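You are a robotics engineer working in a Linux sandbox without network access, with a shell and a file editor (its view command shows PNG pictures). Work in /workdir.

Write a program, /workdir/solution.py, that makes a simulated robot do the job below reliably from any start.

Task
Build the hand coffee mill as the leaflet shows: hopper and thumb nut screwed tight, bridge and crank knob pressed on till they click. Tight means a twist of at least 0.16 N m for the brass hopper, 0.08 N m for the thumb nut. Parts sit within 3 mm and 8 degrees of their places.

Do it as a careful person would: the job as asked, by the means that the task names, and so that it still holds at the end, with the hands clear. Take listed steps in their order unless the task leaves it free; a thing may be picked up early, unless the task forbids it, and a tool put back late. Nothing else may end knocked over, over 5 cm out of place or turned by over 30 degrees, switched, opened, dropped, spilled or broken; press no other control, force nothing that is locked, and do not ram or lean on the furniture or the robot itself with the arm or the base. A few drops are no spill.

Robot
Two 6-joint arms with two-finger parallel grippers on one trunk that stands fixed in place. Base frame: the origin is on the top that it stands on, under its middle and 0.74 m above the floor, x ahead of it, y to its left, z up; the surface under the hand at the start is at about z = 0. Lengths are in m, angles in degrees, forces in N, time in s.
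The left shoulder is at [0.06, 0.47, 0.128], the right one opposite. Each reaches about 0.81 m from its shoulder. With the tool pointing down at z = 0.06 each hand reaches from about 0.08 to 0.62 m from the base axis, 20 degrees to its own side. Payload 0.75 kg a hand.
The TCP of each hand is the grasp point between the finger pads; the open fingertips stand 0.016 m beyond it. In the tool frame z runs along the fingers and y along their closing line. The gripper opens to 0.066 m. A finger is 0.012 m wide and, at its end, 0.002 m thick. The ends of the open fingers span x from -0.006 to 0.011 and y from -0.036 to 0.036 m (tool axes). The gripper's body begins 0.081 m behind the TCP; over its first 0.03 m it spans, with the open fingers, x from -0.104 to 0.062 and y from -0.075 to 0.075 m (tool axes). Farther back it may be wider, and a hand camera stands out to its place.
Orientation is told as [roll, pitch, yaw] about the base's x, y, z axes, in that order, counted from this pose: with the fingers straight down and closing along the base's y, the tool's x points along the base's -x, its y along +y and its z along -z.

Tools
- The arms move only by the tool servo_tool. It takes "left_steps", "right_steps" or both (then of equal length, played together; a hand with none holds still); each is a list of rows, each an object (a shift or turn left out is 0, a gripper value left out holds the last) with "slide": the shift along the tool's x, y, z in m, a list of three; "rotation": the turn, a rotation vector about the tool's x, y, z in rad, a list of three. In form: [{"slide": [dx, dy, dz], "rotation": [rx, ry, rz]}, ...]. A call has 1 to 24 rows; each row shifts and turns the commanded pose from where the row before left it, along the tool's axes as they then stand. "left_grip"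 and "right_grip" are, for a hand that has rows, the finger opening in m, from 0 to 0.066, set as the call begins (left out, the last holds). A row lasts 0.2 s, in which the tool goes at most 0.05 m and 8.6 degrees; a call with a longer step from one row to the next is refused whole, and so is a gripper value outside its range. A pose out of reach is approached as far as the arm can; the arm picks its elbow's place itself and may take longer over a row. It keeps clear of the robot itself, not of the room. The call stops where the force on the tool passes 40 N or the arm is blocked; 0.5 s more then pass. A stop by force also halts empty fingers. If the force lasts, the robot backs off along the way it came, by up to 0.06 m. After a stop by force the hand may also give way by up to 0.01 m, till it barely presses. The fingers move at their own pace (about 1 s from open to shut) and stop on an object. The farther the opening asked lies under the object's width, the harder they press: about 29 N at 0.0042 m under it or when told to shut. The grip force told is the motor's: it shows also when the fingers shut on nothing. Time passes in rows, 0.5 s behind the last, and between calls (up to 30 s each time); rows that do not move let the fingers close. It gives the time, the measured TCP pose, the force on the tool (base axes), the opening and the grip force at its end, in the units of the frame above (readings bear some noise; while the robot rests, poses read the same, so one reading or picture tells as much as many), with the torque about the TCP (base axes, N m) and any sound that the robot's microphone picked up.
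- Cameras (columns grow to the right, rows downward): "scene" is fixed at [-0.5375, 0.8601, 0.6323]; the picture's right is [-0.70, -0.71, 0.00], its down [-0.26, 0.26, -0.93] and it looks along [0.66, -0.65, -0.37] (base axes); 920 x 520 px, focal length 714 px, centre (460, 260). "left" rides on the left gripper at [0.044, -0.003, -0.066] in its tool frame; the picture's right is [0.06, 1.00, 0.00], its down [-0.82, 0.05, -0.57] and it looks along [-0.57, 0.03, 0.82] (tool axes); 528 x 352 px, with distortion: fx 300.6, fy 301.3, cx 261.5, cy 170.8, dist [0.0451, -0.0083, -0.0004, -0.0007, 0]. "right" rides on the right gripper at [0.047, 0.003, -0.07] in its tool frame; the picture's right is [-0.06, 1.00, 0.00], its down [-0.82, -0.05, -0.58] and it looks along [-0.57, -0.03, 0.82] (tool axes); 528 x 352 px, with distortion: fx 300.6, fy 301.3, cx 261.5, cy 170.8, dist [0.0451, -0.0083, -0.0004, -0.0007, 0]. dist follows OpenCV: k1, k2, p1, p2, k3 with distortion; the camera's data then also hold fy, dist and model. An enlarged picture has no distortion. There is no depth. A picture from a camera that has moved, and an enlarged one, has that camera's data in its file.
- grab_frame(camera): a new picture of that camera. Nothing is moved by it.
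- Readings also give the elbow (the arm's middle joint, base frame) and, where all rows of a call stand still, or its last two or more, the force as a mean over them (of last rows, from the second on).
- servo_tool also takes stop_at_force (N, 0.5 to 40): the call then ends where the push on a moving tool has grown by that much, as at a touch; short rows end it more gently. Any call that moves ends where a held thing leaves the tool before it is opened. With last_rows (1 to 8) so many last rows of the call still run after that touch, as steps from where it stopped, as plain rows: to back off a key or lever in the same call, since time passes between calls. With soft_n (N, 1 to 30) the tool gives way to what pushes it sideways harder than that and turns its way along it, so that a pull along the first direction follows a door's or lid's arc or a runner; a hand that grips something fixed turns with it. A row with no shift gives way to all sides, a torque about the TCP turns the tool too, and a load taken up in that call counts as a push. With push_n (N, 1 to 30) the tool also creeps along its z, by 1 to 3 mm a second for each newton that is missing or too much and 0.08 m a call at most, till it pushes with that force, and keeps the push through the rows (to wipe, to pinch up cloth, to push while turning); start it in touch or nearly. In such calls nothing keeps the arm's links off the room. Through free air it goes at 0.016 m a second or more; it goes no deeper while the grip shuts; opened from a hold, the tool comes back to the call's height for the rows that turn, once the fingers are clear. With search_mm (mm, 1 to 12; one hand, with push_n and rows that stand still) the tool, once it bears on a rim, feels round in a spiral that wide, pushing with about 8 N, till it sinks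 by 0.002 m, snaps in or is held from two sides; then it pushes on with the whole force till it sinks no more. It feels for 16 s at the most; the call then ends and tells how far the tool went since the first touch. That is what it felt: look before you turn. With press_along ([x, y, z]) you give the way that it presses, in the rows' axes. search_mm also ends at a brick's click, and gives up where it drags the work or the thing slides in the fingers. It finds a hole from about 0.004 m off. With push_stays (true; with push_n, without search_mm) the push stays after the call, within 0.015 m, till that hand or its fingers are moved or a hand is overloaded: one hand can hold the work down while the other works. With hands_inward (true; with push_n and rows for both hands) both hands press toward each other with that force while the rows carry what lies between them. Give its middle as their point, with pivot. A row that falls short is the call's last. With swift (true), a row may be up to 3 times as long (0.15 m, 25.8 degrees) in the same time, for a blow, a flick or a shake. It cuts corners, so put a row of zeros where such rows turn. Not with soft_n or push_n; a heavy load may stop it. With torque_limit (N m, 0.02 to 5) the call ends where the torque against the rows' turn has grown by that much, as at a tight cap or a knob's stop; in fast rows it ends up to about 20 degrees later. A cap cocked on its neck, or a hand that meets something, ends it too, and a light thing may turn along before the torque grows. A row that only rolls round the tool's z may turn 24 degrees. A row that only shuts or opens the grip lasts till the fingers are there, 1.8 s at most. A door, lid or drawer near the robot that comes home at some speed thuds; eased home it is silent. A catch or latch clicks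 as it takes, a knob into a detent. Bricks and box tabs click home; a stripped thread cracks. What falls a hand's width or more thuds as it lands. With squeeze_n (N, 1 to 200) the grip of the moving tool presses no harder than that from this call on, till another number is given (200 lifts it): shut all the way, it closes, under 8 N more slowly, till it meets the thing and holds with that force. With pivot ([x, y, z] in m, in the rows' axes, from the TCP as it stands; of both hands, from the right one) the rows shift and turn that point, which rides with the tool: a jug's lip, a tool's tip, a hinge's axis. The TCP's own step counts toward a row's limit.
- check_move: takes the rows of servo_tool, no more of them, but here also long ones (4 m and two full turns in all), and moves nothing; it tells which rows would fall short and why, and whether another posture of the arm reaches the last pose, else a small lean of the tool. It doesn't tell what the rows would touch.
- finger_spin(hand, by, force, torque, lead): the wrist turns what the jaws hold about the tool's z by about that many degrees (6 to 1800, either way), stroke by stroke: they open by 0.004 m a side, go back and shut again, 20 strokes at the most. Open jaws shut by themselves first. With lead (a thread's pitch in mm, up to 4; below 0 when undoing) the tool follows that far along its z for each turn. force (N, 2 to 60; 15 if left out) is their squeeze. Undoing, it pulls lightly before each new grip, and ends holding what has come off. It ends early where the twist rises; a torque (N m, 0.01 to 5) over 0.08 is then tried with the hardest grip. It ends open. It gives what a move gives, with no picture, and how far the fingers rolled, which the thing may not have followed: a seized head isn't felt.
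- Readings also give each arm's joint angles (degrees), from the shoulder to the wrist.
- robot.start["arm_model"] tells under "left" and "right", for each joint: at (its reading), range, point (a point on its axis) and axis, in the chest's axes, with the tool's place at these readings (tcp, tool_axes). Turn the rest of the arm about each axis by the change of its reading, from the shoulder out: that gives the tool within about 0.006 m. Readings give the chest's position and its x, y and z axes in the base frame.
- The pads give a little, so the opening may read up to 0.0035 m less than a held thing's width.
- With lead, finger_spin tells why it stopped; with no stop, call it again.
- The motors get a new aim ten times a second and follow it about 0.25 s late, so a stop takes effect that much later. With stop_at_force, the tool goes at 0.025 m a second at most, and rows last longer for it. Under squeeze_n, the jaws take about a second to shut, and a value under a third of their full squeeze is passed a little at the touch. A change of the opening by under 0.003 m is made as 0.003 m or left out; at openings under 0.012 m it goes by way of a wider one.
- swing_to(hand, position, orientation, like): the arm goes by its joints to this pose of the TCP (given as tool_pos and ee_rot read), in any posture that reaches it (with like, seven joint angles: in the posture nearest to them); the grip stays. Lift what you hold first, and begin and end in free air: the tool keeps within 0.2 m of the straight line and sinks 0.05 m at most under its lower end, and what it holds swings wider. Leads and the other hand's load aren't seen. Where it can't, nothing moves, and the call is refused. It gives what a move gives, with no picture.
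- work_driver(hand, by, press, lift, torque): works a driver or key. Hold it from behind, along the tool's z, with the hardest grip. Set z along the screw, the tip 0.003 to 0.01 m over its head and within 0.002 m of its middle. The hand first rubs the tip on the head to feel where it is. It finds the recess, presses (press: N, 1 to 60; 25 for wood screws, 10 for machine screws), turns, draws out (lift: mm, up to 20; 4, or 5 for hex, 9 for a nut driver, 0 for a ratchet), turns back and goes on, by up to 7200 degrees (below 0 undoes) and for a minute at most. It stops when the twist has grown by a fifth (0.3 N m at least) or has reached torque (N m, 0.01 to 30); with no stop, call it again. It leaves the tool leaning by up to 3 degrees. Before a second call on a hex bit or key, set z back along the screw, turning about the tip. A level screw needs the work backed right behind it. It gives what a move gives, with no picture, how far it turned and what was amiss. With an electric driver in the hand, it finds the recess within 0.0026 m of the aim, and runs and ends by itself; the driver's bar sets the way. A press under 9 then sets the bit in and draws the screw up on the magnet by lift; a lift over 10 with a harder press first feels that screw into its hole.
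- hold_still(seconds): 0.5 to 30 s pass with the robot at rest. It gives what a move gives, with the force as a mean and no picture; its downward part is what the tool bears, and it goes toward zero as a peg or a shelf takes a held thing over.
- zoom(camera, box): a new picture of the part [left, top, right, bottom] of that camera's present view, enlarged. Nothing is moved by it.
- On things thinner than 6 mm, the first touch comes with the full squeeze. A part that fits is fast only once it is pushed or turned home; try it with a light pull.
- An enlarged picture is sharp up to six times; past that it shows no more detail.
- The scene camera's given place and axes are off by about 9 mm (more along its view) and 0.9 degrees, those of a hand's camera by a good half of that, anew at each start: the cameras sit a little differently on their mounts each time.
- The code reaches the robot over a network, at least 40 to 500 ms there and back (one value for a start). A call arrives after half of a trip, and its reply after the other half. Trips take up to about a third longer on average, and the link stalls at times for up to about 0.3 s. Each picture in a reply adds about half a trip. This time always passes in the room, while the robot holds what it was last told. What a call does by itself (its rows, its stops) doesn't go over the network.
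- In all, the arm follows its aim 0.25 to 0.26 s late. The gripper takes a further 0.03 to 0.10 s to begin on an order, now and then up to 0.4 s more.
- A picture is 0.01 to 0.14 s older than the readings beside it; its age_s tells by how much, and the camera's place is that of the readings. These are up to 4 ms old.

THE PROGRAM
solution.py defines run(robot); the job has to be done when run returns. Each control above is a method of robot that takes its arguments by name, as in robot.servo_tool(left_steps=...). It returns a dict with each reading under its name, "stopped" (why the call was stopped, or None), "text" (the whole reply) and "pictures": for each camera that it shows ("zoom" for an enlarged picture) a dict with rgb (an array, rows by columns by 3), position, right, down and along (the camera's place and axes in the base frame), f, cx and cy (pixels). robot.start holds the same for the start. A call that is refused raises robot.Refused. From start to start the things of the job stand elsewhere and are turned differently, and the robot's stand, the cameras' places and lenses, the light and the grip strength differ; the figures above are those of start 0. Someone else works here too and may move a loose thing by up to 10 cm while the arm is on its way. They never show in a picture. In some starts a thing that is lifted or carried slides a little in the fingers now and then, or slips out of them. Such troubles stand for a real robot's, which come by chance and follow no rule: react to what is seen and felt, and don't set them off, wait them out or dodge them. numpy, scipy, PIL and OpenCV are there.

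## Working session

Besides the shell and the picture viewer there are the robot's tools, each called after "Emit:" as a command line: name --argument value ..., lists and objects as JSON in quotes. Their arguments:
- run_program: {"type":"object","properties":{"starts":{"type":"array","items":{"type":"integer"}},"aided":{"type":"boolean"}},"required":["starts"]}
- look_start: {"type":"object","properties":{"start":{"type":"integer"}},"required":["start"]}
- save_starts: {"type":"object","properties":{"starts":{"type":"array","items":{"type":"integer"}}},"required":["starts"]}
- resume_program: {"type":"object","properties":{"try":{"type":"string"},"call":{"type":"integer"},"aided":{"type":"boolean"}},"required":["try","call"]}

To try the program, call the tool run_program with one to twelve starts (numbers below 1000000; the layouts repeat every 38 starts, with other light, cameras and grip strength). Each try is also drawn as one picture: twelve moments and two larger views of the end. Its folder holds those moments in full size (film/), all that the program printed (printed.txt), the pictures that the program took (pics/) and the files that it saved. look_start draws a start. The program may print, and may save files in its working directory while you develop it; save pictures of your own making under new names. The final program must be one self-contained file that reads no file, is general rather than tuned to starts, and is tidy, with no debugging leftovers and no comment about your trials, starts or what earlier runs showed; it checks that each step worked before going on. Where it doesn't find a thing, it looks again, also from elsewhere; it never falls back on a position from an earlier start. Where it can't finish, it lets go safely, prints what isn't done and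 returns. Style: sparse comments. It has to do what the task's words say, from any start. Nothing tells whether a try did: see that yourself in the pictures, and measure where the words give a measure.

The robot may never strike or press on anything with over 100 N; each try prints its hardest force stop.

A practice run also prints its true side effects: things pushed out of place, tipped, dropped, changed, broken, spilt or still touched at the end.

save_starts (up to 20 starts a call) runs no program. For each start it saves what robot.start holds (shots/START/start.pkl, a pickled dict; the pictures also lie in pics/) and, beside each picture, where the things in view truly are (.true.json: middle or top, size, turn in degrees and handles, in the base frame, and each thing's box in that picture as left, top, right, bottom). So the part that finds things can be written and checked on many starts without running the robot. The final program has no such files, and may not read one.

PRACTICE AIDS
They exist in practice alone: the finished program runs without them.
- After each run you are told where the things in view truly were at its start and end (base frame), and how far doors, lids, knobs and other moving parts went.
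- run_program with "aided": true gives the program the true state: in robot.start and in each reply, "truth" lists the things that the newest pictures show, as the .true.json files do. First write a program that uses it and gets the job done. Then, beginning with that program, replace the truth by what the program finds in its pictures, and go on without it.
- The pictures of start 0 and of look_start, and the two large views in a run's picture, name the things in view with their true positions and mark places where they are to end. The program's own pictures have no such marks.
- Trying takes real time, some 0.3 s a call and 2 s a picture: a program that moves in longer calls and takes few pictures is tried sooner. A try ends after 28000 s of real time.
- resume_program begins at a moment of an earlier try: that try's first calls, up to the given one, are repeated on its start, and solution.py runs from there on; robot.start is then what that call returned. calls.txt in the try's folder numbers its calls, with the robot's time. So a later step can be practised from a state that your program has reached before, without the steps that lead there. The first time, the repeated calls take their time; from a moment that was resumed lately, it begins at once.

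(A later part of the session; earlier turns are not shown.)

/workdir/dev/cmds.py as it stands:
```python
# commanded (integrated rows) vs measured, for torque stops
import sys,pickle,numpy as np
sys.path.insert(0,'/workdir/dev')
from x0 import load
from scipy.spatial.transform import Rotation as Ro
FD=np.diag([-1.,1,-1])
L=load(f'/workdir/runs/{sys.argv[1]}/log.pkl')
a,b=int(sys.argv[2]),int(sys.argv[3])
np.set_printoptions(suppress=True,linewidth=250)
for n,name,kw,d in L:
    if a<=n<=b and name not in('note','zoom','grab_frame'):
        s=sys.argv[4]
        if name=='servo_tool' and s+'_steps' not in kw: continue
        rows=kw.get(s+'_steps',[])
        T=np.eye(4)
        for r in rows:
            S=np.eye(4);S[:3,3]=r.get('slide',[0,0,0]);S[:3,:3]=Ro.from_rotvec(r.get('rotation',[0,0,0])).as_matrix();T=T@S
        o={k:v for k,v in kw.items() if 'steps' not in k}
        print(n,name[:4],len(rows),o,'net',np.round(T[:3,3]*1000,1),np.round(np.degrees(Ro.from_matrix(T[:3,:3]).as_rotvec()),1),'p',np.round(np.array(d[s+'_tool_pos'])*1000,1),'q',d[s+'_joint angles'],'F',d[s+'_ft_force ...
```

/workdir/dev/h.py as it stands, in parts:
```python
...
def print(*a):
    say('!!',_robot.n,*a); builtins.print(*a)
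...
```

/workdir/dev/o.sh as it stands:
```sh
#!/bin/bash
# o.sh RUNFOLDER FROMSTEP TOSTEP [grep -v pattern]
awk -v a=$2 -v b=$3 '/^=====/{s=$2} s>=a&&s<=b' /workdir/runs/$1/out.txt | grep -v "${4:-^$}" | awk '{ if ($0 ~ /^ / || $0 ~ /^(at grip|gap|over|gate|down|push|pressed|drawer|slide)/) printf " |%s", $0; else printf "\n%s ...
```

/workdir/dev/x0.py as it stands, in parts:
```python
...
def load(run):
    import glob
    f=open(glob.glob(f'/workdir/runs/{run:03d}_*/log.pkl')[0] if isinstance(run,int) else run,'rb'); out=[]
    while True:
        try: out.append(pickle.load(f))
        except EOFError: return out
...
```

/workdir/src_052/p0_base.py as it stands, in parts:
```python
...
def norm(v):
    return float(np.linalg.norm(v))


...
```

```bash
cd /workdir && python3 dev/cmds.py 052_start177 975 1020 right | cut -c1-230; python3 - <<'EOF'
import sys
sys.path.insert(0,'/workdir/dev')
from x0 import load
for n,name,kw,d in load('/workdir/runs/052_start177/log.pkl'):
    if 980<=n<=1020 and name=='servo_tool': print(n,d['left_tool_pos'],d['left_ft_force'],d['left_finger_gap'],end=' | ')
EOF
```

```text
975 serv 1 {'right_grip': 0.0} net [0. 0. 0.] [0. 0. 0.] p [196.3   5.6 200.4] q [73.1, 27.5, 0.0, 56.2, 2.3, 94.7, -159.6] F [0.5, 2.8, 0.6] Tz -0.02 0.0229 
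976 serv 24 {'torque_limit': 0.15} net [-1.6  1.3  3.4] [   0.4   -0.4 -175.9] p [195.7   4.9 200.1] q [73.1, 27.1, 0.0, 56.9, 2.3, 94.3, 24.0] F [2.3, 7.3, 4.2] Tz 0.13 0.0229 
977 serv 21 {'torque_limit': 0.15} net [ 0.1  0.1 -0. ] [  0.1   0.  135.9] p [195.4   5.2 200. ] q [73.1, 27.0, 0.0, 57.0, 2.3, 94.2, 159.7] F [0.1, 1.3, 0.2] Tz 0.11 0.0229 
978 serv 4 {} net [ 1.3 -0.8 -1.8] [-0.1  0.7 -0.7] p [195.8   5.6 199.9] q [73.1, 27.0, 0.0, 57.0, 2.3, 94.0, 159.8] F [3.2, 9.9, 4.8] Tz -0.06 0.0229 
979 serv 1 {'right_grip': 0.034} net [0. 0. 0.] [0. 0. 0.] p [195.7   5.3 200.1] q [73.1, 27.0, 0.0, 57.0, 2.3, 94.1, 159.8] F [-0.7, 0.0, 0.3] Tz -0.05 0.0338 
980 serv 4 {} net [ 0.6  1.  -1.6] [ 0.1 -0.2  0.1] p [195.5   5.1 202.6] q [73.1, 27.2, 0.0, 56.2, 2.3, 94.9, 159.7] F [-4.9, -13.3, -6.7] Tz -0.03 0.0338 
981 serv 4 {} net [0.2 0.1 0.4] [ 0. -0.  0.] p [196.    5.9 201.4] q [73.1, 27.5, 0.0, 56.0, 2.3, 94.9, 159.7] F [-2.2, -6.3, -4.4] Tz 0.01 0.0338 
982 serv 24 {} net [ 0.3 -0.2  0.2] [  0.2   0.  167.9] p [195.8   5.8 202. ] q [73.1, 27.5, 0.0, 55.9, 2.4, 95.1, -31.6] F [-4.9, -12.0, -5.9] Tz -0.08 0.0338 
983 serv 20 {} net [ 0.   0.2 -0. ] [  -0.1   -0.  -127.9] p [196.6   7.3 203. ] q [73.1, 27.5, 0.0, 55.7, 2.3, 94.8, -159.6] F [0.4, 2.4, 1.4] Tz -0.12 0.0338 
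984 serv 4 {} net [ 0.1  0.4 -0.2] [-0.1 -0.   0.7] p [196.2   5.4 200.6] q [73.1, 27.5, 0.0, 56.1, 2.3, 94.9, -159.7] F [-2.6, -11.1, -7.1] Tz 0.02 0.0338 
985 serv 1 {'right_grip': 0.0} net [0. 0. 0.] [0. 0. 0.] p [195.9   5.8 201.3] q [73.1, 27.5, 0.0, 56.0, 2.3, 94.9, -159.6] F [0.1, -2.9, 0.3] Tz 0.17 0.0229 
986 serv 24 {'torque_limit': 0.15} net [-1.5  0.7  2.1] [   0.5   -0.4 -175.9] p [190.1   3.3 203.9] q [73.6, 27.1, 0.0, 56.2, 2.6, 95.8, 24.1] F [-3.7, -8.2, 1.1] Tz 0.17 0.0159 
987 serv 21 {'torque_limit': 0.15} net [ 0.1  0.1 -0. ] [  0.1   0.  135.8] p [180.7   4.9 204.4] q [74.5, 27.1, 0.0, 56.0, 3.1, 96.2, 68.3] F [-0.5, 2.7, 2.4] Tz -0.05 0.0 stopped in row 6 (right hand): the held thing left the to
988 serv 17 {'torque_limit': 0.15} net [-15.1  -2.5   4.3] [-1.  -0.7 93.4] p [181.9   8.8 204.2] q [74.6, 26.9, 0.0, 56.5, 2.9, 94.5, 159.3] F [-5.8, -5.8, -0.9] Tz 0.11 0.0 
989 serv 4 {} net [  5.5 -13.8  -4.4] [ 0.4  1.2 -2.6] p [181.8   8.8 204.3] q [74.6, 26.9, 0.0, 56.4, 2.9, 94.6, 159.1] F [-1.9, -3.5, -1.8] Tz -0.09 0.0 
990 serv 1 {'right_grip': 0.034} net [0. 0. 0.] [0. 0. 0.] p [164.3   9.7 205.4] q [76.2, 26.8, 0.0, 56.4, 3.8, 95.5, 159.1] F [-7.2, -3.6, -0.9] Tz -0.07 0.0328 
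991 serv 9 {} net [-4.5 14.2  1.9] [-0.4 -0.7 -1.9] p [167.2  11.2 206.3] q [76.0, 27.3, 0.0, 55.5, 3.6, 95.8, 155.5] F [-5.8, 8.6, 10.8] Tz -0.11 0.0322 
992 serv 8 {} net [-10.8  27.8   2.9] [-1.5 -0.4  3.3] p [197.9   4.  210.5] q [73.0, 26.7, 0.0, 55.6, 2.1, 95.3, 156.2] F [-13.4, -16.8, 3.6] Tz -0.18 0.0325 
993 serv 6 {} net [ 0.  0. -0.] [-0. -0.  0.] p [201.8   3.1 210.7] q [72.6, 26.8, 0.0, 55.3, 1.8, 95.4, 156.1] F [-8.1, -3.8, 12.6] Tz -0.23 0.0325 
994 serv 24 {} net [-1.9  3.2 -6.9] [  0.6   0.9 170.6] p [219.3  -2.3 211.7] q [70.9, 26.5, 0.0, 55.6, 0.7, 95.1, -33.2] F [-2.5, -0.5, 8.6] Tz -0.23 0.033 
995 serv 20 {} net [ 0.   0.2 -0. ] [  -0.1   -0.  -126.4] p [222.   -4.3 213.6] q [70.5, 26.4, 0.0, 55.5, 0.6, 95.4, -160.1] F [-6.3, -10.2, 4.0] Tz -0.31 0.0341 
996 serv 8 {} net [-1.4 -5.5  9.3] [ 0.1 -0.9  2.4] p [220.4  -3.  213. ] q [70.7, 26.4, 0.0, 55.6, 0.7, 95.1, -156.9] F [-1.1, -1.2, 17.4] Tz -0.4 0.0346 
997 serv 8 {} net [-10.2 -23.3  11.6] [ 1.1 -2.  -2.9] p [195.6  10.9 183. ] q [73.2, 29.4, 0.0, 56.3, 2.5, 94.0, -158.2] F [-1.6, -3.2, -0.7] Tz -0.04 0.0338 
998 serv 7 {} net [ -3.7   3.  -18.6] [0.2 1.3 0.9] p [196.6   7.6 195.2] q [73.0, 28.0, 0.0, 56.3, 2.6, 94.3, -157.5] F [3.5, 15.2, 0.1] Tz 0.13 0.0335 
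999 serv 1 {'right_grip': 0.0} net [0. 0. 0.] [0. 0. 0.] p [202.6   4.4 195.2] q [72.4, 28.0, 0.0, 56.3, 2.2, 94.7, -157.5] F [4.9, 12.2, 2.6] Tz -0.02 0.0 
1000 serv 7 {} net [1.2 6.6 4.4] [ -0.4  -0.5 -17.2] p [204.7   2.5 192.2] q [72.1, 27.9, 0.0, 57.0, 2.2, 94.5, -174.9] F [4.4, 15.3, 4.1] Tz -0.12 0.0 
1001 serv 4 {} net [0.3 2.5 2.6] [ 0.1 -0.2  0.8] p [207.3   1.5 190.9] q [71.8, 27.9, 0.0, 57.2, 2.2, 94.3, -174.9] F [1.5, 6.1, -0.6] Tz -0.03 0.0 
1002 serv 1 {'right_grip': 0.011} net [0. 0. 0.] [0. 0. 0.] p [206.1   1.8 191. ] q [71.9, 27.9, 0.0, 57.3, 2.2, 94.3, -174.8] F [1.2, 7.4, 0.7] Tz 0.1 0.0109 
1003 serv 9 {} net [ -4.2 -10.1 -34.1] [ 0.1  0.9 -0. ] p [197.9  -2.5 229.9] q [72.7, 26.8, 0.0, 51.6, 2.2, 100.1, -173.5] F [-4.6, -13.8, -6.7] Tz -0.03 0.0109 
1004 serv 6 {'right_grip': 0.008} net [-0.   0.1  3. ] [0.  0.  0.7] p [198.2  -0.6 225.2] q [72.7, 26.9, 0.0, 52.3, 2.2, 99.1, -173.0] F [1.9, 4.2, 2.0] Tz 0.03 0.0086 
1005 serv 5 {} net [ 0.1 -1.8  0.8] [ 0.  -0.1 -0.2] p [195.6   1.2 223.2] q [73.0, 27.2, 0.0, 52.2, 2.2, 99.1, -173.0] F [2.6, 8.6, 2.7] Tz 0.05 0.0086 
1006 serv 4 {} net [ 0.1 -0.3 -0. ] [ 0.  0. -0.] p [195.7   1.7 224.8] q [73.0, 27.2, 0.0, 51.9, 2.2, 99.2, -173.0] F [2.3, 9.4, 4.7] Tz 0.08 0.0086 
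1007 serv 4 {} net [-0.  -0.   0.1] [ 0. -0. -0.] p [195.2   0.1 222.6] q [73.0, 27.2, 0.0, 52.3, 2.3, 99.3, -173.0] F [-2.5, -4.8, -4.5] Tz 0.04 0.0086 
1008 serv 6 {} net [-0.1  1.1 10.3] [-0.3 -0.8  0.2] p [196.7   0.  215.2] q [73.1, 27.2, 0.0, 53.7, 1.8, 98.2, -172.7] F [-1.4, -0.7, -1.5] Tz -0.05 0.0086 
1009 serv 6 {} net [-0.1  0.2  7.3] [0.  0.  0.5] p [196.1   1.3 206.7] q [73.1, 27.2, 0.0, 55.4, 2.0, 96.6, -172.3] F [-0.5, -0.2, -0.8] Tz -0.03 0.0086 
1010 serv 6 {} net [-0.1  0.3  8.5] [0.  0.  0.4] p [195.7   0.  199.6] q [73.1, 26.7, 0.0, 57.6, 2.0, 94.8, -171.9] F [0.0, 1.0, -0.3] Tz -0.12 0.0086 
1011 serv 7 {} net [ -1.    0.3 -22.4] [-0.1  0.2  0.1] p [196.2   0.1 219.8] q [73.0, 27.2, 0.0, 52.9, 2.0, 98.8, -171.9] F [4.2, 13.4, 4.9] Tz 0.05 0.0086 
1012 serv 4 {} net [ 1.5 -1.9 -1.9] [0.4 0.7 0.1] p [196.1   2.1 220.5] q [73.0, 27.2, 0.0, 52.7, 2.2, 98.4, -171.4] F [3.0, 10.6, 3.5] Tz -0.09 0.0086 
1013 serv 4 {'right_grip': 0.008} net [-0.   0.1  3. ] [0.  0.  0.5] p [195.4  -0.3 220.6] q [73.0, 26.6, 0.0, 53.7, 2.2, 98.1, -170.9] F [-2.5, -9.4, -5.1] Tz -0.05 0.0086 
1014 serv 4 {} net [ 0.4 -0.5  1. ] [-0.  -0.1 -0.1] p [196.3   2.3 217.8] q [73.0, 27.1, 0.0, 53.4, 2.2, 97.8, -171.4] F [2.0, 6.2, 1.2] Tz 0.02 0.0086 
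1015 serv 4 {} net [-0.2 -0.5 -0.2] [ 0. -0. -0.] p [194.9   1.2 218.9] q [73.1, 26.9, 0.0, 53.5, 2.2, 98.0, -171.2] F [-1.7, -1.6, -1.0] Tz -0.02 0.0086 
1016 serv 4 {} net [ 0.2 -0.1  0.3] [-0. -0. -0.] p [195.    1.6 218.9] q [73.1, 26.9, 0.0, 53.5, 2.2, 97.9, -171.2] F [-0.1, 0.2, -1.1] Tz -0.03 0.0086 
1017 serv 5 {} net [-0.5  1.6 12. ] [-0.5 -1.3  0.2] p [195.5   0.1 204.3] q [73.1, 27.8, 0.0, 54.8, 1.9, 97.6, -171.0] F [-1.7, -3.0, -3.1] Tz 0.0 0.0086 
1018 serv 7 {} net [ -1.2   0.1 -17.6] [-0.2 -0.5  0.1] p [196.   -0.4 222.3] q [73.1, 28.8, 0.0, 49.7, 1.8, 102.0, -171.0] F [-0.6, 2.3, -1.7] Tz -0.02 0.0086 
1019 serv 24 {'right_grip': 0.066} net [-55.4   0.2 -33.1] [ 13.2  -0.4 157.6] p [176.3 -49.6 256.1] q [73.6, 9.3, 0.0, 73.4, 2.2, 88.3, -12.4] F [4.0, 10.3, 4.7] Tz 0.1 0.066 
1020 serv 6 {} net [ 3.6 -2.6  0.3] [ 0.2 -0.4 12.7] p [174.2 -55.4 256.9] q [73.6, 7.7, 0.0, 75.4, 2.2, 87.4, 0.3] F [-1.2, -4.1, -3.9] Tz -0.04 0.066 
980 [0.2037, 0.0885, 0.1781] [0.2, -0.4, 0.1] 0.0138 | 981 [0.2037, 0.0885, 0.1781] [0.8, 0.1, -0.2] 0.0138 | 982 [0.2035, 0.0885, 0.178] [0.4, 0.2, 0.1] 0.0138 | 983 [0.2034, 0.0885, 0.178] [-0.3, -0.1, -0.1] 0.0138 | 984 [0.2034, 0.0885, 0.1779] [-0.2, 1.0, 0.7] 0.0138 | 985 [0.2034, 0.0885, 0.1779] [0.2, -0.2, 1.0] 0.0138 | 986 [0.2056, 0.0888, 0.1794] [0.5, 1.4, 1.6] 0.0138 | 987 [0.2053, 0.0886, 0.1795] [-1.2, 0.7, -0.5] 0.0138 | 988 [0.2055, 0.0884, 0.1798] [-0.6, 1.0, 0.2] 0.0138 | 989 [0.2055, 0.0884, 0.1799] [-0.2, 1.0, 0.1] 0.0138 | 990 [0.2055, 0.0883, 0.1799] [0.0, 0.5, 0.2] 0.0138 | 991 [0.2056, 0.0881, 0.1801] [0.4, 0.0, 0.0] 0.0138 | 992 [0.2078, 0.0883, 0.181] [0.2, -2.1, 1.1] 0.014 | 993 [0.2079, 0.0883, 0.1813] [-0.1, 0.0, 0.8] 0.014 | 994 [0.2069, 0.0885, 0.1804] [0.9, 0.7, 0.0] 0.0138 | 995 [0.2067, 0.0885, 0.1801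] [0.2, -1.3, 0.6] 0.0138 | 996 [0.2066, 0.0886, 0.18] [-0.7, -0.3, 0.4] 0.0138 | 997 [0.2065, 0.0886, 0.1799] [0.5, -0.5, 0.4] 0.0138 | 998 [0.2063, 0.0887, 0.18] [0.3, -0.3, 0.4] 0.0138 | 999 [0.2062, 0.0887, 0.18] [-0.1, 0.0, 0.7] 0.0138 | 1000 [0.2062, 0.0887, 0.1799] [-0.2, -0.5, -0.3] 0.0138 | 1001 [0.2061, 0.0887, 0.1799] [0.0, -0.1, 1.3] 0.0138 | 1002 [0.2061, 0.0887, 0.1798] [0.4, 1.0, 1.2] 0.0138 | 1003 [0.2061, 0.0887, 0.1798] [-0.5, 0.2, -0.1] 0.0138 | 1004 [0.206, 0.0887, 0.1797] [-0.4, -0.5, 0.2] 0.0138 | 1005 [0.206, 0.0887, 0.1797] [0.8, 0.2, 0.3] 0.0138 | 1006 [0.206, 0.0887, 0.1797] [-0.2, 0.1, 0.6] 0.0138 | 1007 [0.2059, 0.0887, 0.1797] [-0.4, -0.7, -0.1] 0.0138 | 1008 [0.2059, 0.0887, 0.1796] [1.4, -0.3, 0.3] 0.0138 | 1009 [0.2059, 0.0887, 0.1796] [-0.1, 0.7, -0.6] 0.0138 | 1010 [0.2058, 0.0887, 0.1796] [-0.9, 1.0, 0.4] 0.0138 | 1011 [0.2058, 0.0887, 0.1795] [0.0, 0.8, 0.5] 0.0138 | 1012 [0.2058, 0.0887, 0.1795] [-0.7, 0.3, 0.7] 0.0138 | 1013 [0.2058, 0.0887, 0.1795] [1.3, 0.2, 0.3] 0.0138 | 1014 [0.2058, 0.0887, 0.1795] [-0.2, 0.4, -0.8] 0.0138 | 1015 [0.2059, 0.0885, 0.1794] [-0.2, -0.4, 0.4] 0.0138 | 1016 [0.2059, 0.0885, 0.1794] [-0.6, -0.1, 0.0] 0.0138 | 1017 [0.2059, 0.0885, 0.1794] [-1.1, -0.2, 0.3] 0.0138 | 1018 [0.2059, 0.0885, 0.1793] [0.0, 0.5, 0.4] 0.0138 | 1019 [0.2059, 0.0885, 0.1793] [-0.1, 0.0, -0.3] 0.0138 | 1020 [0.2058, 0.0885, 0.1793] [0.9, 0.0, 0.0] 0.0138 | 
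```

```bash
cd /workdir && cat > dev/t42.py <<'EOF'
import sys,glob,numpy as np
sys.path.insert(0,'/workdir/dev')
from x0 import load
for f in sorted(glob.glob('/workdir/runs/05[012]_start*/log.pkl')+glob.glob('/workdir/runs/049_start*/log.pkl')):
    L=[e for e in load(f) if e[1] in('servo_tool','hold_still')]
    out=[];k=0
    for i,(n,name,kw,d) in enumerate(L):
        if name=='servo_tool' and kw.get('torque_limit')==0.15:
            b=L[i-1][3]
            first='torque_limit' not in L[i-1][2]
            if first: k+=1; p0=np.array(b['right_tool_pos']); g0=b['right_finger_gap']
            w=np.linalg.norm((np.array(d['right_tool_pos'])-p0)[:2])*1000
            s='%s%.2f>%.2f%s w%.0f g%.1f'%('[%d] '%(k-1) if first else '',b['right_torque'][2],d['right_torque'][2],'S%d'%d['right_joint angles'][6] if d['stopped'] else '',w,(d['right_finger_gap']-g0)*1000)
            if k>6 or d['stopped'] or w>3.5: out.append(s)
    print(f.split('/')[3][:3]+f.split('/')[3][9:],'; '.join(out)[:260])
EOF
python3 dev/t42.py
```

```text
049101 [6] -0.03>0.14 w1 g0.0; 0.14>0.15 w1 g0.0; [7] 0.00>-0.14S-138 w2 g0.2
049102 [6] -0.04>0.17 w1 g0.0; 0.17>0.41 w2 g0.0
049104 [6] -0.04>0.14 w1 g0.0; 0.14>0.09 w1 g0.0; [7] -0.04>-0.12S-136 w1 g0.0
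049105 [6] -0.11>0.12 w0 g0.0; 0.12>0.09 w0 g0.0; [7] -0.03>-0.16S-139 w1 g0.0
049106 [6] 0.01>0.17 w1 g0.0; 0.17>-0.12S142 w2 g-0.4
049107 [6] 0.05>0.17 w1 g0.0; 0.17>0.09 w1 g0.0; [7] -0.07>-0.12S-137 w2 g0.0
049111 [6] -0.01>0.20 w3 g-0.2; 0.20>0.12 w1 g-0.2; [7] -0.13>-0.10S-79 w1 g0.2
04994 [6] 0.03>0.16 w2 g0.0; 0.16>0.16 w1 g-0.2; [7] -0.13>-0.16S-132 w0 g-0.7
04995 [6] -0.01>0.11 w1 g0.0; 0.11>0.32 w5 g-1.2
04997 [6] -0.06>0.08 w1 g-0.4; 0.08>0.12 w1 g-0.4; [7] -0.03>-0.11S-139 w1 g0.0
04998 [6] 0.00>0.14 w1 g0.0; 0.14>0.10 w1 g0.0; [7] -0.06>-0.12S-110 w2 g0.0
04999 [6] -0.04>0.17 w1 g-0.2; 0.17>0.26 w1 g0.0
050114 
050115 [6] 0.03>0.07 w1 g0.0; 0.07>0.04 w1 g0.0; [7] 0.05>-0.10S-122 w2 g0.0
050117 [6] -0.07>0.12 w1 g0.0; 0.12>0.16 w1 g0.0; [7] -0.05>-0.13S-132 w1 g-0.3
050119 [6] -0.05>0.19 w3 g0.0; 0.19>0.13 w2 g0.0; [7] -0.10>-0.09S-141 w1 g0.0
050120 [6] 0.00>0.12 w1 g0.0; 0.12>0.17 w0 g0.0; [7] -0.02>-0.12S-128 w2 g0.0
050124 [6] -0.09>0.18 w1 g0.0; 0.18>0.13 w1 g0.0; [7] 0.09>-0.12S-123 w0 g-0.7
050126 [6] 0.00>0.18 w1 g0.0; 0.18>0.43 w5 g-0.9
050130 [6] 0.04>0.11 w0 g0.0; 0.11>0.04S144 w6 g-2.8
050131 [6] 0.00>0.20 w2 g0.0; 0.20>-0.10S145 w7 g-2.1; [7] 0.02>-0.18S-91 w3 g0.0
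050147 
050150 [6] -0.04>0.18 w0 g0.0; 0.18>0.03S158 w5 g-0.8
050151 [6] -0.02>0.14 w2 g-0.2; 0.14>0.15 w1 g-0.4; [7] -0.10>-0.14S-121 w1 g-0.4; [8] -0.05>-0.14S-132 w1 g0.0
051152 [6] -0.01>0.17 w1 g0.0; 0.17>0.14 w0 g0.0; [7] 0.08>-0.15S-115 w4 g-0.4
051154 [6] 0.03>0.14 w0 g0.0; 0.14>-0.14S150 w1 g0.0; [7] -0.04>-0.13S-85 w0 g-0.7
051156 [6] -0.02>0.12 w1 g0.0; 0.12>0.06 w0 g-0.1; [7] 0.00>-0.11S-114 w1 g-0.2; [8] -0.09>-0.07S-136 w1 g0.0
051159 [6] -0.01>0.11 w2 g-0.6; 0.11>0.10 w1 g-0.6; [7] 0.00>-0.12S-131 w2 g0.0
051160 [6] 0.04>0.15 w0 g0.0; 0.15>0.20 w3 g-0.6; [7] 0.02>-0.13S-93 w1 g0.0
051161 [6] 0.06>0.17 w1 g0.0; 0.17>0.11 w1 g0.0; [7] 0.04>-0.14S-142 w0 g0.0; [8] 0.05>-0.11S6 w1 g-0.4; [9] -0.03>0.12 w1 g0.0; 0.12>0.07 w1 g-0.2; [10] 0.04>-0.13S-135 w4 g-0.2; [11] -0.01>-0.13S-76 w3 g-0.3; [12] -0.04>0.16 w1 g0.0; 0.16>0.11 w1 g0.0; [13] 0.02>-0
051163 [6] -0.03>0.14 w2 g0.0; 0.14>0.12 w2 g-0.4; [7] 0.00>-0.15S-138 w1 g0.0
051165 [6] -0.01>0.13 w1 g0.0; 0.13>0.08 w2 g0.0; [7] 0.00>-0.09S-131 w0 g-0.6
051166 [6] -0.04>0.13 w1 g0.0; 0.13>0.08 w1 g0.0; [7] -0.01>-0.10S-128 w2 g0.0
051167 [6] 0.00>0.16 w3 g0.0; 0.16>0.15 w1 g-0.2; [7] -0.01>-0.17S-152 w1 g0.0
051172 [6] -0.01>0.19 w1 g0.0; 0.19>0.19 w1 g-0.2; [7] -0.10>-0.10S-147 w0 g0.0; [8] -0.04>-0.13S-73 w5 g-0.8
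051176 [6] 0.00>0.13 w2 g0.0; 0.13>0.12 w1 g0.0; [7] -0.07>-0.10S-149 w0 g0.0; [8] 0.00>-0.11S-137 w1 g0.0
052156 [6] -0.06>0.17 w1 g0.0; 0.17>0.22 w3 g0.0
052161 [6] -0.03>0.14 w2 g0.0; 0.14>0.35 w3 g-0.4
052177 [6] -0.02>0.13 w1 g0.0; 0.13>0.11 w1 g0.0; [7] 0.17>0.17 w6 g-7.0; 0.17>-0.05S68 w15 g-22.9; -0.05>0.11 w14 g-22.9; [8] 0.05>0.14 w1 g0.0; 0.14>0.10 w1 g0.0; [9] 0.03>-0.14S-95 w1 g0.0
052179 [6] 0.05>0.22 w2 g0.0; 0.22>0.31 w1 g0.3
052183 [6] 0.02>0.10 w1 g0.0; 0.10>0.13 w1 g0.0; [7] 0.00>-0.10S-118 w0 g-0.3
052184 [6] -0.02>0.13 w2 g0.0; 0.13>0.24 w5 g-1.8
052185 [6] 0.01>0.18 w1 g0.0; 0.18>0.40 w3 g-0.2
052186 [6] -0.03>0.08 w1 g-0.2; 0.08>0.15 w1 g-0.5; [7] -0.02>-0.13S-136 w1 g0.0
052188 [6] -0.01>0.13 w0 g0.0; 0.13>-0.14S124 w1 g0.0
052190 [6] -0.08>0.12 w2 g0.0; 0.12>0.14 w2 g0.0; [7] 0.00>-0.09S-132 w1 g0.0
052193 [6] 0.01>0.20 w1 g-0.6; 0.20>0.21 w1 g-0.3; [7] -0.06>-0.09S-95 w1 g0.0
052195 [6] -0.14>0.10 w1 g0.0; 0.10>-0.13S145 w1 g0.0
```

```bash
cd /workdir && grep -n " 99$\|^!!" runs/052_start185/out.txt | cut -c1-140; W=1100 dev/o.sh 052_start177 5 5 "^try" | cut -c1-1000 | head -40
```

```text
272:push 28.6 7.4 99
347:!! 555 The hopper took a twist of about 0.30 N m.
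360:!! 577 Trouble: the right arm stopped in row 5 (right hand): the held thing left the tool.
371:!! 598 Trouble: the right arm stopped in row 7 (right hand): the held thing left the tool.
567:!! 991 The thumb nut took a twist of about 0.26 N m.
612:!! 1090 The mill is built. 1090 3223

===== 5 the spindle call 232 t 791 | see#234 spindle 0.76 
examined spindle 0.76 0.56 1 spindle [462.5 327.4 70.5] 0.82
grip spindle 0.38 (0.00 0.020 [19.7 14.5 83.1 -2.0 83.7 6.5]) | see#236 spindle 0.76 148 [-1.5 0.2 0.9 0.0 -0.1 0] |at grip [0.21 0.33 0.24] |gap 6.5 | held#243 spindle 0.71 133 [1.2 0.2 -24.9 0.3 0.1 0] | see#247 mill 0.75 353 [-0.15 -0.23 -0.42 -0.09 -0.12 -0.18] | held#248 spindle 0.72 116 [3.5 -11.8 1.2 -10.4 -3.2 -0.1] |over 0.084 [-0.8 1.2 2.1 0.4 0.2 -0.1] |gate 0.084 0 -1.14 | see#257 mill 0.69 318 [-0.13 0.34 0.34 0.06 0.04 -0.03] | held#258 spindle 0.69 114 [0.60 -0.98 -0.44 0.03 0.04 -0.01] |over 0.084 [0.6 0.2 3.2 -0.2 -0.2 0.0] |gate 0.084 1 -0.42 |over 0.084 [0.4 1.1 2.7 -0.1 0.1 0] |gate 0.084 2 -0.124 |over 0.084 [0.3 -1.2 4.8 -0.1 0.0 -0.1] |gate 0.084 3 -1.00 |over 0.084 [-1.1 -0.3 3.6 -0.2 0.1 -0.1] |gate 0.084 4 -1.23 |over 0.084 [1.3 -0.3 1.8 -0.1 0.1 0] |gate 0.084 5 -1.31 | see#289 mill 0.69 315 [0.35 -0.29 -0.04 -0.02 -0.01 -0.02] | held#290 spindle 0.69 119 [-0.01 -1.20 -0.80 0.14 0.34 -0.06] |over 0.084 [0.78 0.34 -0.69 0.06 -0.01 0.01] |gate 0.084 6 -1.59
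!! 296 Trouble: the spindle does not go on.
grip spindle 0.39 (0.00 0.020 [19.7 14.1 83.8 -2.0 83.4 6.5]) | see#308 spindle 0.55 | see#310 spindle 0.35 | see#313 spindle 0.45 | see#316 spindle 0.47 
examined spindle 0.47 0.198 4 spindle [487.2 295.1 14.0] 93.7
grip spindle inf False
grip spindle 139.6 (90.0 0.020 [22.2 23.9 77.6 -1.1 83.3 15.1])
grip spindle 139.6 (90.0 0.020 [22.2 23.9 77.6 -1.1 83.3 15.1]) | see#318 spindle 0.43 159 [3.5 0.6 0.2 -0.4 -2.6 -0.7] |at grip [-0.15 0.31 -0.43] |gap 12.5 | see#329 spindle 0.41 | see#331 spindle 0.42 
examined spindle 0.35 | see#338 spindle 0.48 | see#340 spindle 0.47 | see#343 spindle 0.58 | see#346 spindle 0.55 
examined spindle 0.55 0.207 4 spindle [516.8 291.5 8.4] 94.6
grip spindle inf False
grip spindle 134.7 (90.0 0.020 [20.8 34.7 62.6 -0.9 88.5 15.0])
grip spindle 134.7 (90.0 0.020 [20.8 34.7 62.6 -0.9 88.5 15.0]) | see#348 spindle 0.50 98 [-2.5 1.5 -0.2 0.1 1.8 -1.7] |at grip [-1.8 -0.5 -4.3] | see#359 spindle 0.26 
examined spindle 0.246 | see#365 spindle 0.57 | see#367 spindle 0.44 | see#370 spindle 0.62 | see#373 spindle 0.53 
examined spindle 0.53 0.172 4 spindle [516.3 291.5 8.4] 96.5
grip spindle inf False
grip spindle 140.5 (110.0 0.020 [23.7 15.5 94.8 -6.0 57.9 -161.5])
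grip spindle 140.5 (110.0 0.020 [23.7 15.5 94.8 -6.0 57.9 -161.5]) | see#376 spindle 0.50 144 [0.3 3.2 -0.1 0.1 0.9 -0.3] |at grip [2.1 0.5 -0.9] |gap 6.8 | held#386 spindle 0.61 105 [6.6 1.3 -25.6 1.1 6.9 -0.7]
grip spindle 50.5 (35.0 0.020 [48.5 21.4 112.5 35.5 90.9 -145.2])
grip spindle 76.0 (55.0 0.015 [124.6 -15.9 143.0 -47.3 59.5 88.0])
grip spindle 51.7 (35.0 0.020 [136.3 9.1 133.2 -51.2 77.5 147.4])
grip spindle 50.4 (35.0 0.020 [120.1 27.1 102.5 -34.2 97.9 151.8])
grip spindle inf False
grip spindle inf False
grip spindle 52.5 (45.0 0.020 [67.8 27.6 92.5 17.3 102.1 -153.9])
grip spindle 52.8 (45.0 0.020 [41.2 21.3 103.3 25.5 93.5 -145.1])
grip spindle 53.3 (35.0 0.020 [22.6 10.2 128.8 45.4 80.6 -141.5])
grip spindle 70.7 (55.0 0.020 [40.1 -26.2 149.1 40.8 48.0 -85.3])
grip spindle 87.6 (55.0 0.015 [101.3 -26.8 151.4 -49.6 47.2 69.5])
grip spindle 59.7 (45.0 0.020 [114.3 -9.5 146.0 -55.3 62.4 130.3])
grip spindle 50.9 (35.0 0.020 [109.1 19.9 115.3 -41.7 88.6 148.5])
grip spindle 78.7 (55.0 0.015 [81.2 26.4 90.2 -13.6 100.7 -40.1])
grip spindle inf False
grip spindle 52.7 (45.0 0.020 [57.1 32.6 83.8 10.3 108.3 -162.1])
grip spindle 50.2 (35.0 0.020 [37.2 20.4 114.4 27.4 94.8 -152.5])
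grip spindle 56.0 (35.0 0.020 [16.5 3.9 141.1 42.0 79.1 -148.5]) | see#397 spindle 0.78 | see#399 spindle 0.67 
examined spindle 0.67 0.41 2 spindle [111.5 238.7 2.9] 90.1
grip spindle inf False
```

```bash
cd /workdir && grep -n -B12 -A6 "no free way" runs/052_start183/out.txt | cut -c1-160; grep -n -B8 -A3 "row 18" runs/052_start190/out.txt | cut -c1-160;  grep -n -B32 "crank does not go" runs/052_start179/out.txt | cut -c1-130
```

```text
397-push 21.0 -0.032 19.2 
398-pressed spacer -0.032
399-TRUE case [187.0 1.0] y85 t0 z0..90 | drawer [16.0 -1.0] y85 t0 z14..54 | bearing [0.00 0.00] y177 t1 z147..155 | spindle [0.00 0.00] y-147 t0 z59..188 | bu
400-===== 13 the crank call 662 t 1591
401- see#664 crank 0.71  
402- see#666 crank 0.69  
403-examined crank 0.69 0.39 2 crank [382.2 -222.5 28.2] 11.5
404-grip crank 31.2 (0.00 0.022 [31.1 12.6 105.7 15.0 56.2 171.9])
405- see#668 crank 0.60 168 [-0.50 1.16 -0.12 0.64 -0.78 -0.47]
406-at grip [0.48 0.03 0.10]
407-gap 10.8
408- held#677 crank 0.72 149 [0.6 -0.1 0.5 -1.7 0.8 -0.2]
409:!! 677 Trouble: the right arm has no free way.
410-grip crank 11.0 (8.0 0.022 [77.7 -2.2 128.7 -5.9 53.5 85.9])
411-grip crank 9.7 (8.0 0.022 [73.9 -7.1 134.2 -2.4 47.5 40.2])
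412-grip crank 9.2 (8.0 0.022 [66.7 -8.2 135.5 6.2 46.1 -12.6])
413-grip crank 10.8 (8.0 0.022 [60.8 -4.9 131.7 12.8 50.3 -62.4])
414-grip crank 11.8 (8.0 0.022 [59.6 0.7 125.1 13.4 56.9 -103.6])
415-grip crank 12.5 (8.0 0.022 [62.3 5.5 118.8 10.1 62.7 -138.6])
189-  knob ends [0.22 0.00]
190-  knob ends [0.59 0.00]
191-examined drawer 0.75 0 3 drawer [144.1 159.0 18.5] 0.32
192-grip drawer 23.6 (0.00 0.066 [73.9 4.9 115.5 1.8 61.4 -0.1])
193- see#232 drawer 0.77 111 [-1.5 1.5 0.5 -0.1 -0.1 0.0]
194-at grip [0.22 -0.35 0.06]
195-gap 55.0
196- held#240 drawer 0.55 93 [-2.9 3.7 -8.5 0.9 0.8 0.6]
197:!! 241 Trouble: the left arm stopped in row 18 (left hand): the held thing left the tool.
198- see#245 mill 0.83 309 [-0.02 -0.03 0.01 -0.01 -0.01 -0.00]
199- see#248 drawer 0.76  
200-  open end 35
390-examined crank 0.77 0.63 2 crank [400.8 -391.0 23.5] 0.95
391-grip crank 6.6 (0.00 0.022 [10.5 5.7 116.3 1.6 58.0 -73.5])
392- see#637 crank 0.71 151 [0.4 -1.3 2.0 0.1 -0.2 0.3]
393-at grip [0.6 1.6 1.0]
394-gap 10.8
395- held#647 crank 0.73 150 [-0.11 0.79 -0.76 0.22 0.12 -0.58]
396- see#650 mill 0.75 150 [-0.17 -0.53 0.22 0.22 -0.00 -0.13]
397- held#651 crank 0.73 150 [0.10 -0.07 0.05 -0.41 -0.21 0.17]
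398- built#652 spindle 0.78 48 [0.50 -0.69 0.02 -0.49 -0.18 -0.00]
399-over 0.189 [-0.1 -0.6 3.0 0.2 -0.0 0.1]
400-gate 0.189 0 -0.67
401- see#659 mill 0.74 150 [-0.26 -0.29 -0.14 -0.05 0.02 -0.01]
402- held#660 crank 0.73 150 [0.04 -0.03 0.11 -0.26 0.04 0.21]
403- built#661 spindle 0.78 49 [0.27 -0.50 0.03 -0.45 -0.07 0.00]
404-over 0.189 [-0.3 -0.3 2.4 0.0 -0.0 0.2]
405-gate 0.189 1 -0.52
406-over 0.189 [0.2 1.0 3.3 -0.1 -0.0 0.1]
407-gate 0.189 2 -8.7
408-over 0.178 [0.56 0.77 0.80 0.02 0.06 0.14]
409-gate 0.178 0 -0.60
410-over 0.178 [-6.5 -2.4 1.7 -0.0 0.2 20.1]
411-gate 0.178 1 0.079
412-over 0.178 [6.6 0.2 4.4 0.1 -0.1 -20.0]
413-gate 0.178 2 -0.71
414-over 0.178 [-3.4 -1.2 3.4 -0.1 0.1 9.8]
415-gate 0.178 3 -0.072
416-over 0.178 [3.3 0.5 4.7 0.3 -0.0 -10.0]
417-gate 0.178 4 -0.57
418-over 0.178 [-10.9 -4.7 4.4 0.2 -0.1 30.1]
419-gate 0.178 5 -2.38
420-over 0.178 [10.6 -0.2 3.6 0.2 -0.1 -29.8]
421-gate 0.178 6 -2.90
422:!! 695 Trouble: the crank does not go on.
```

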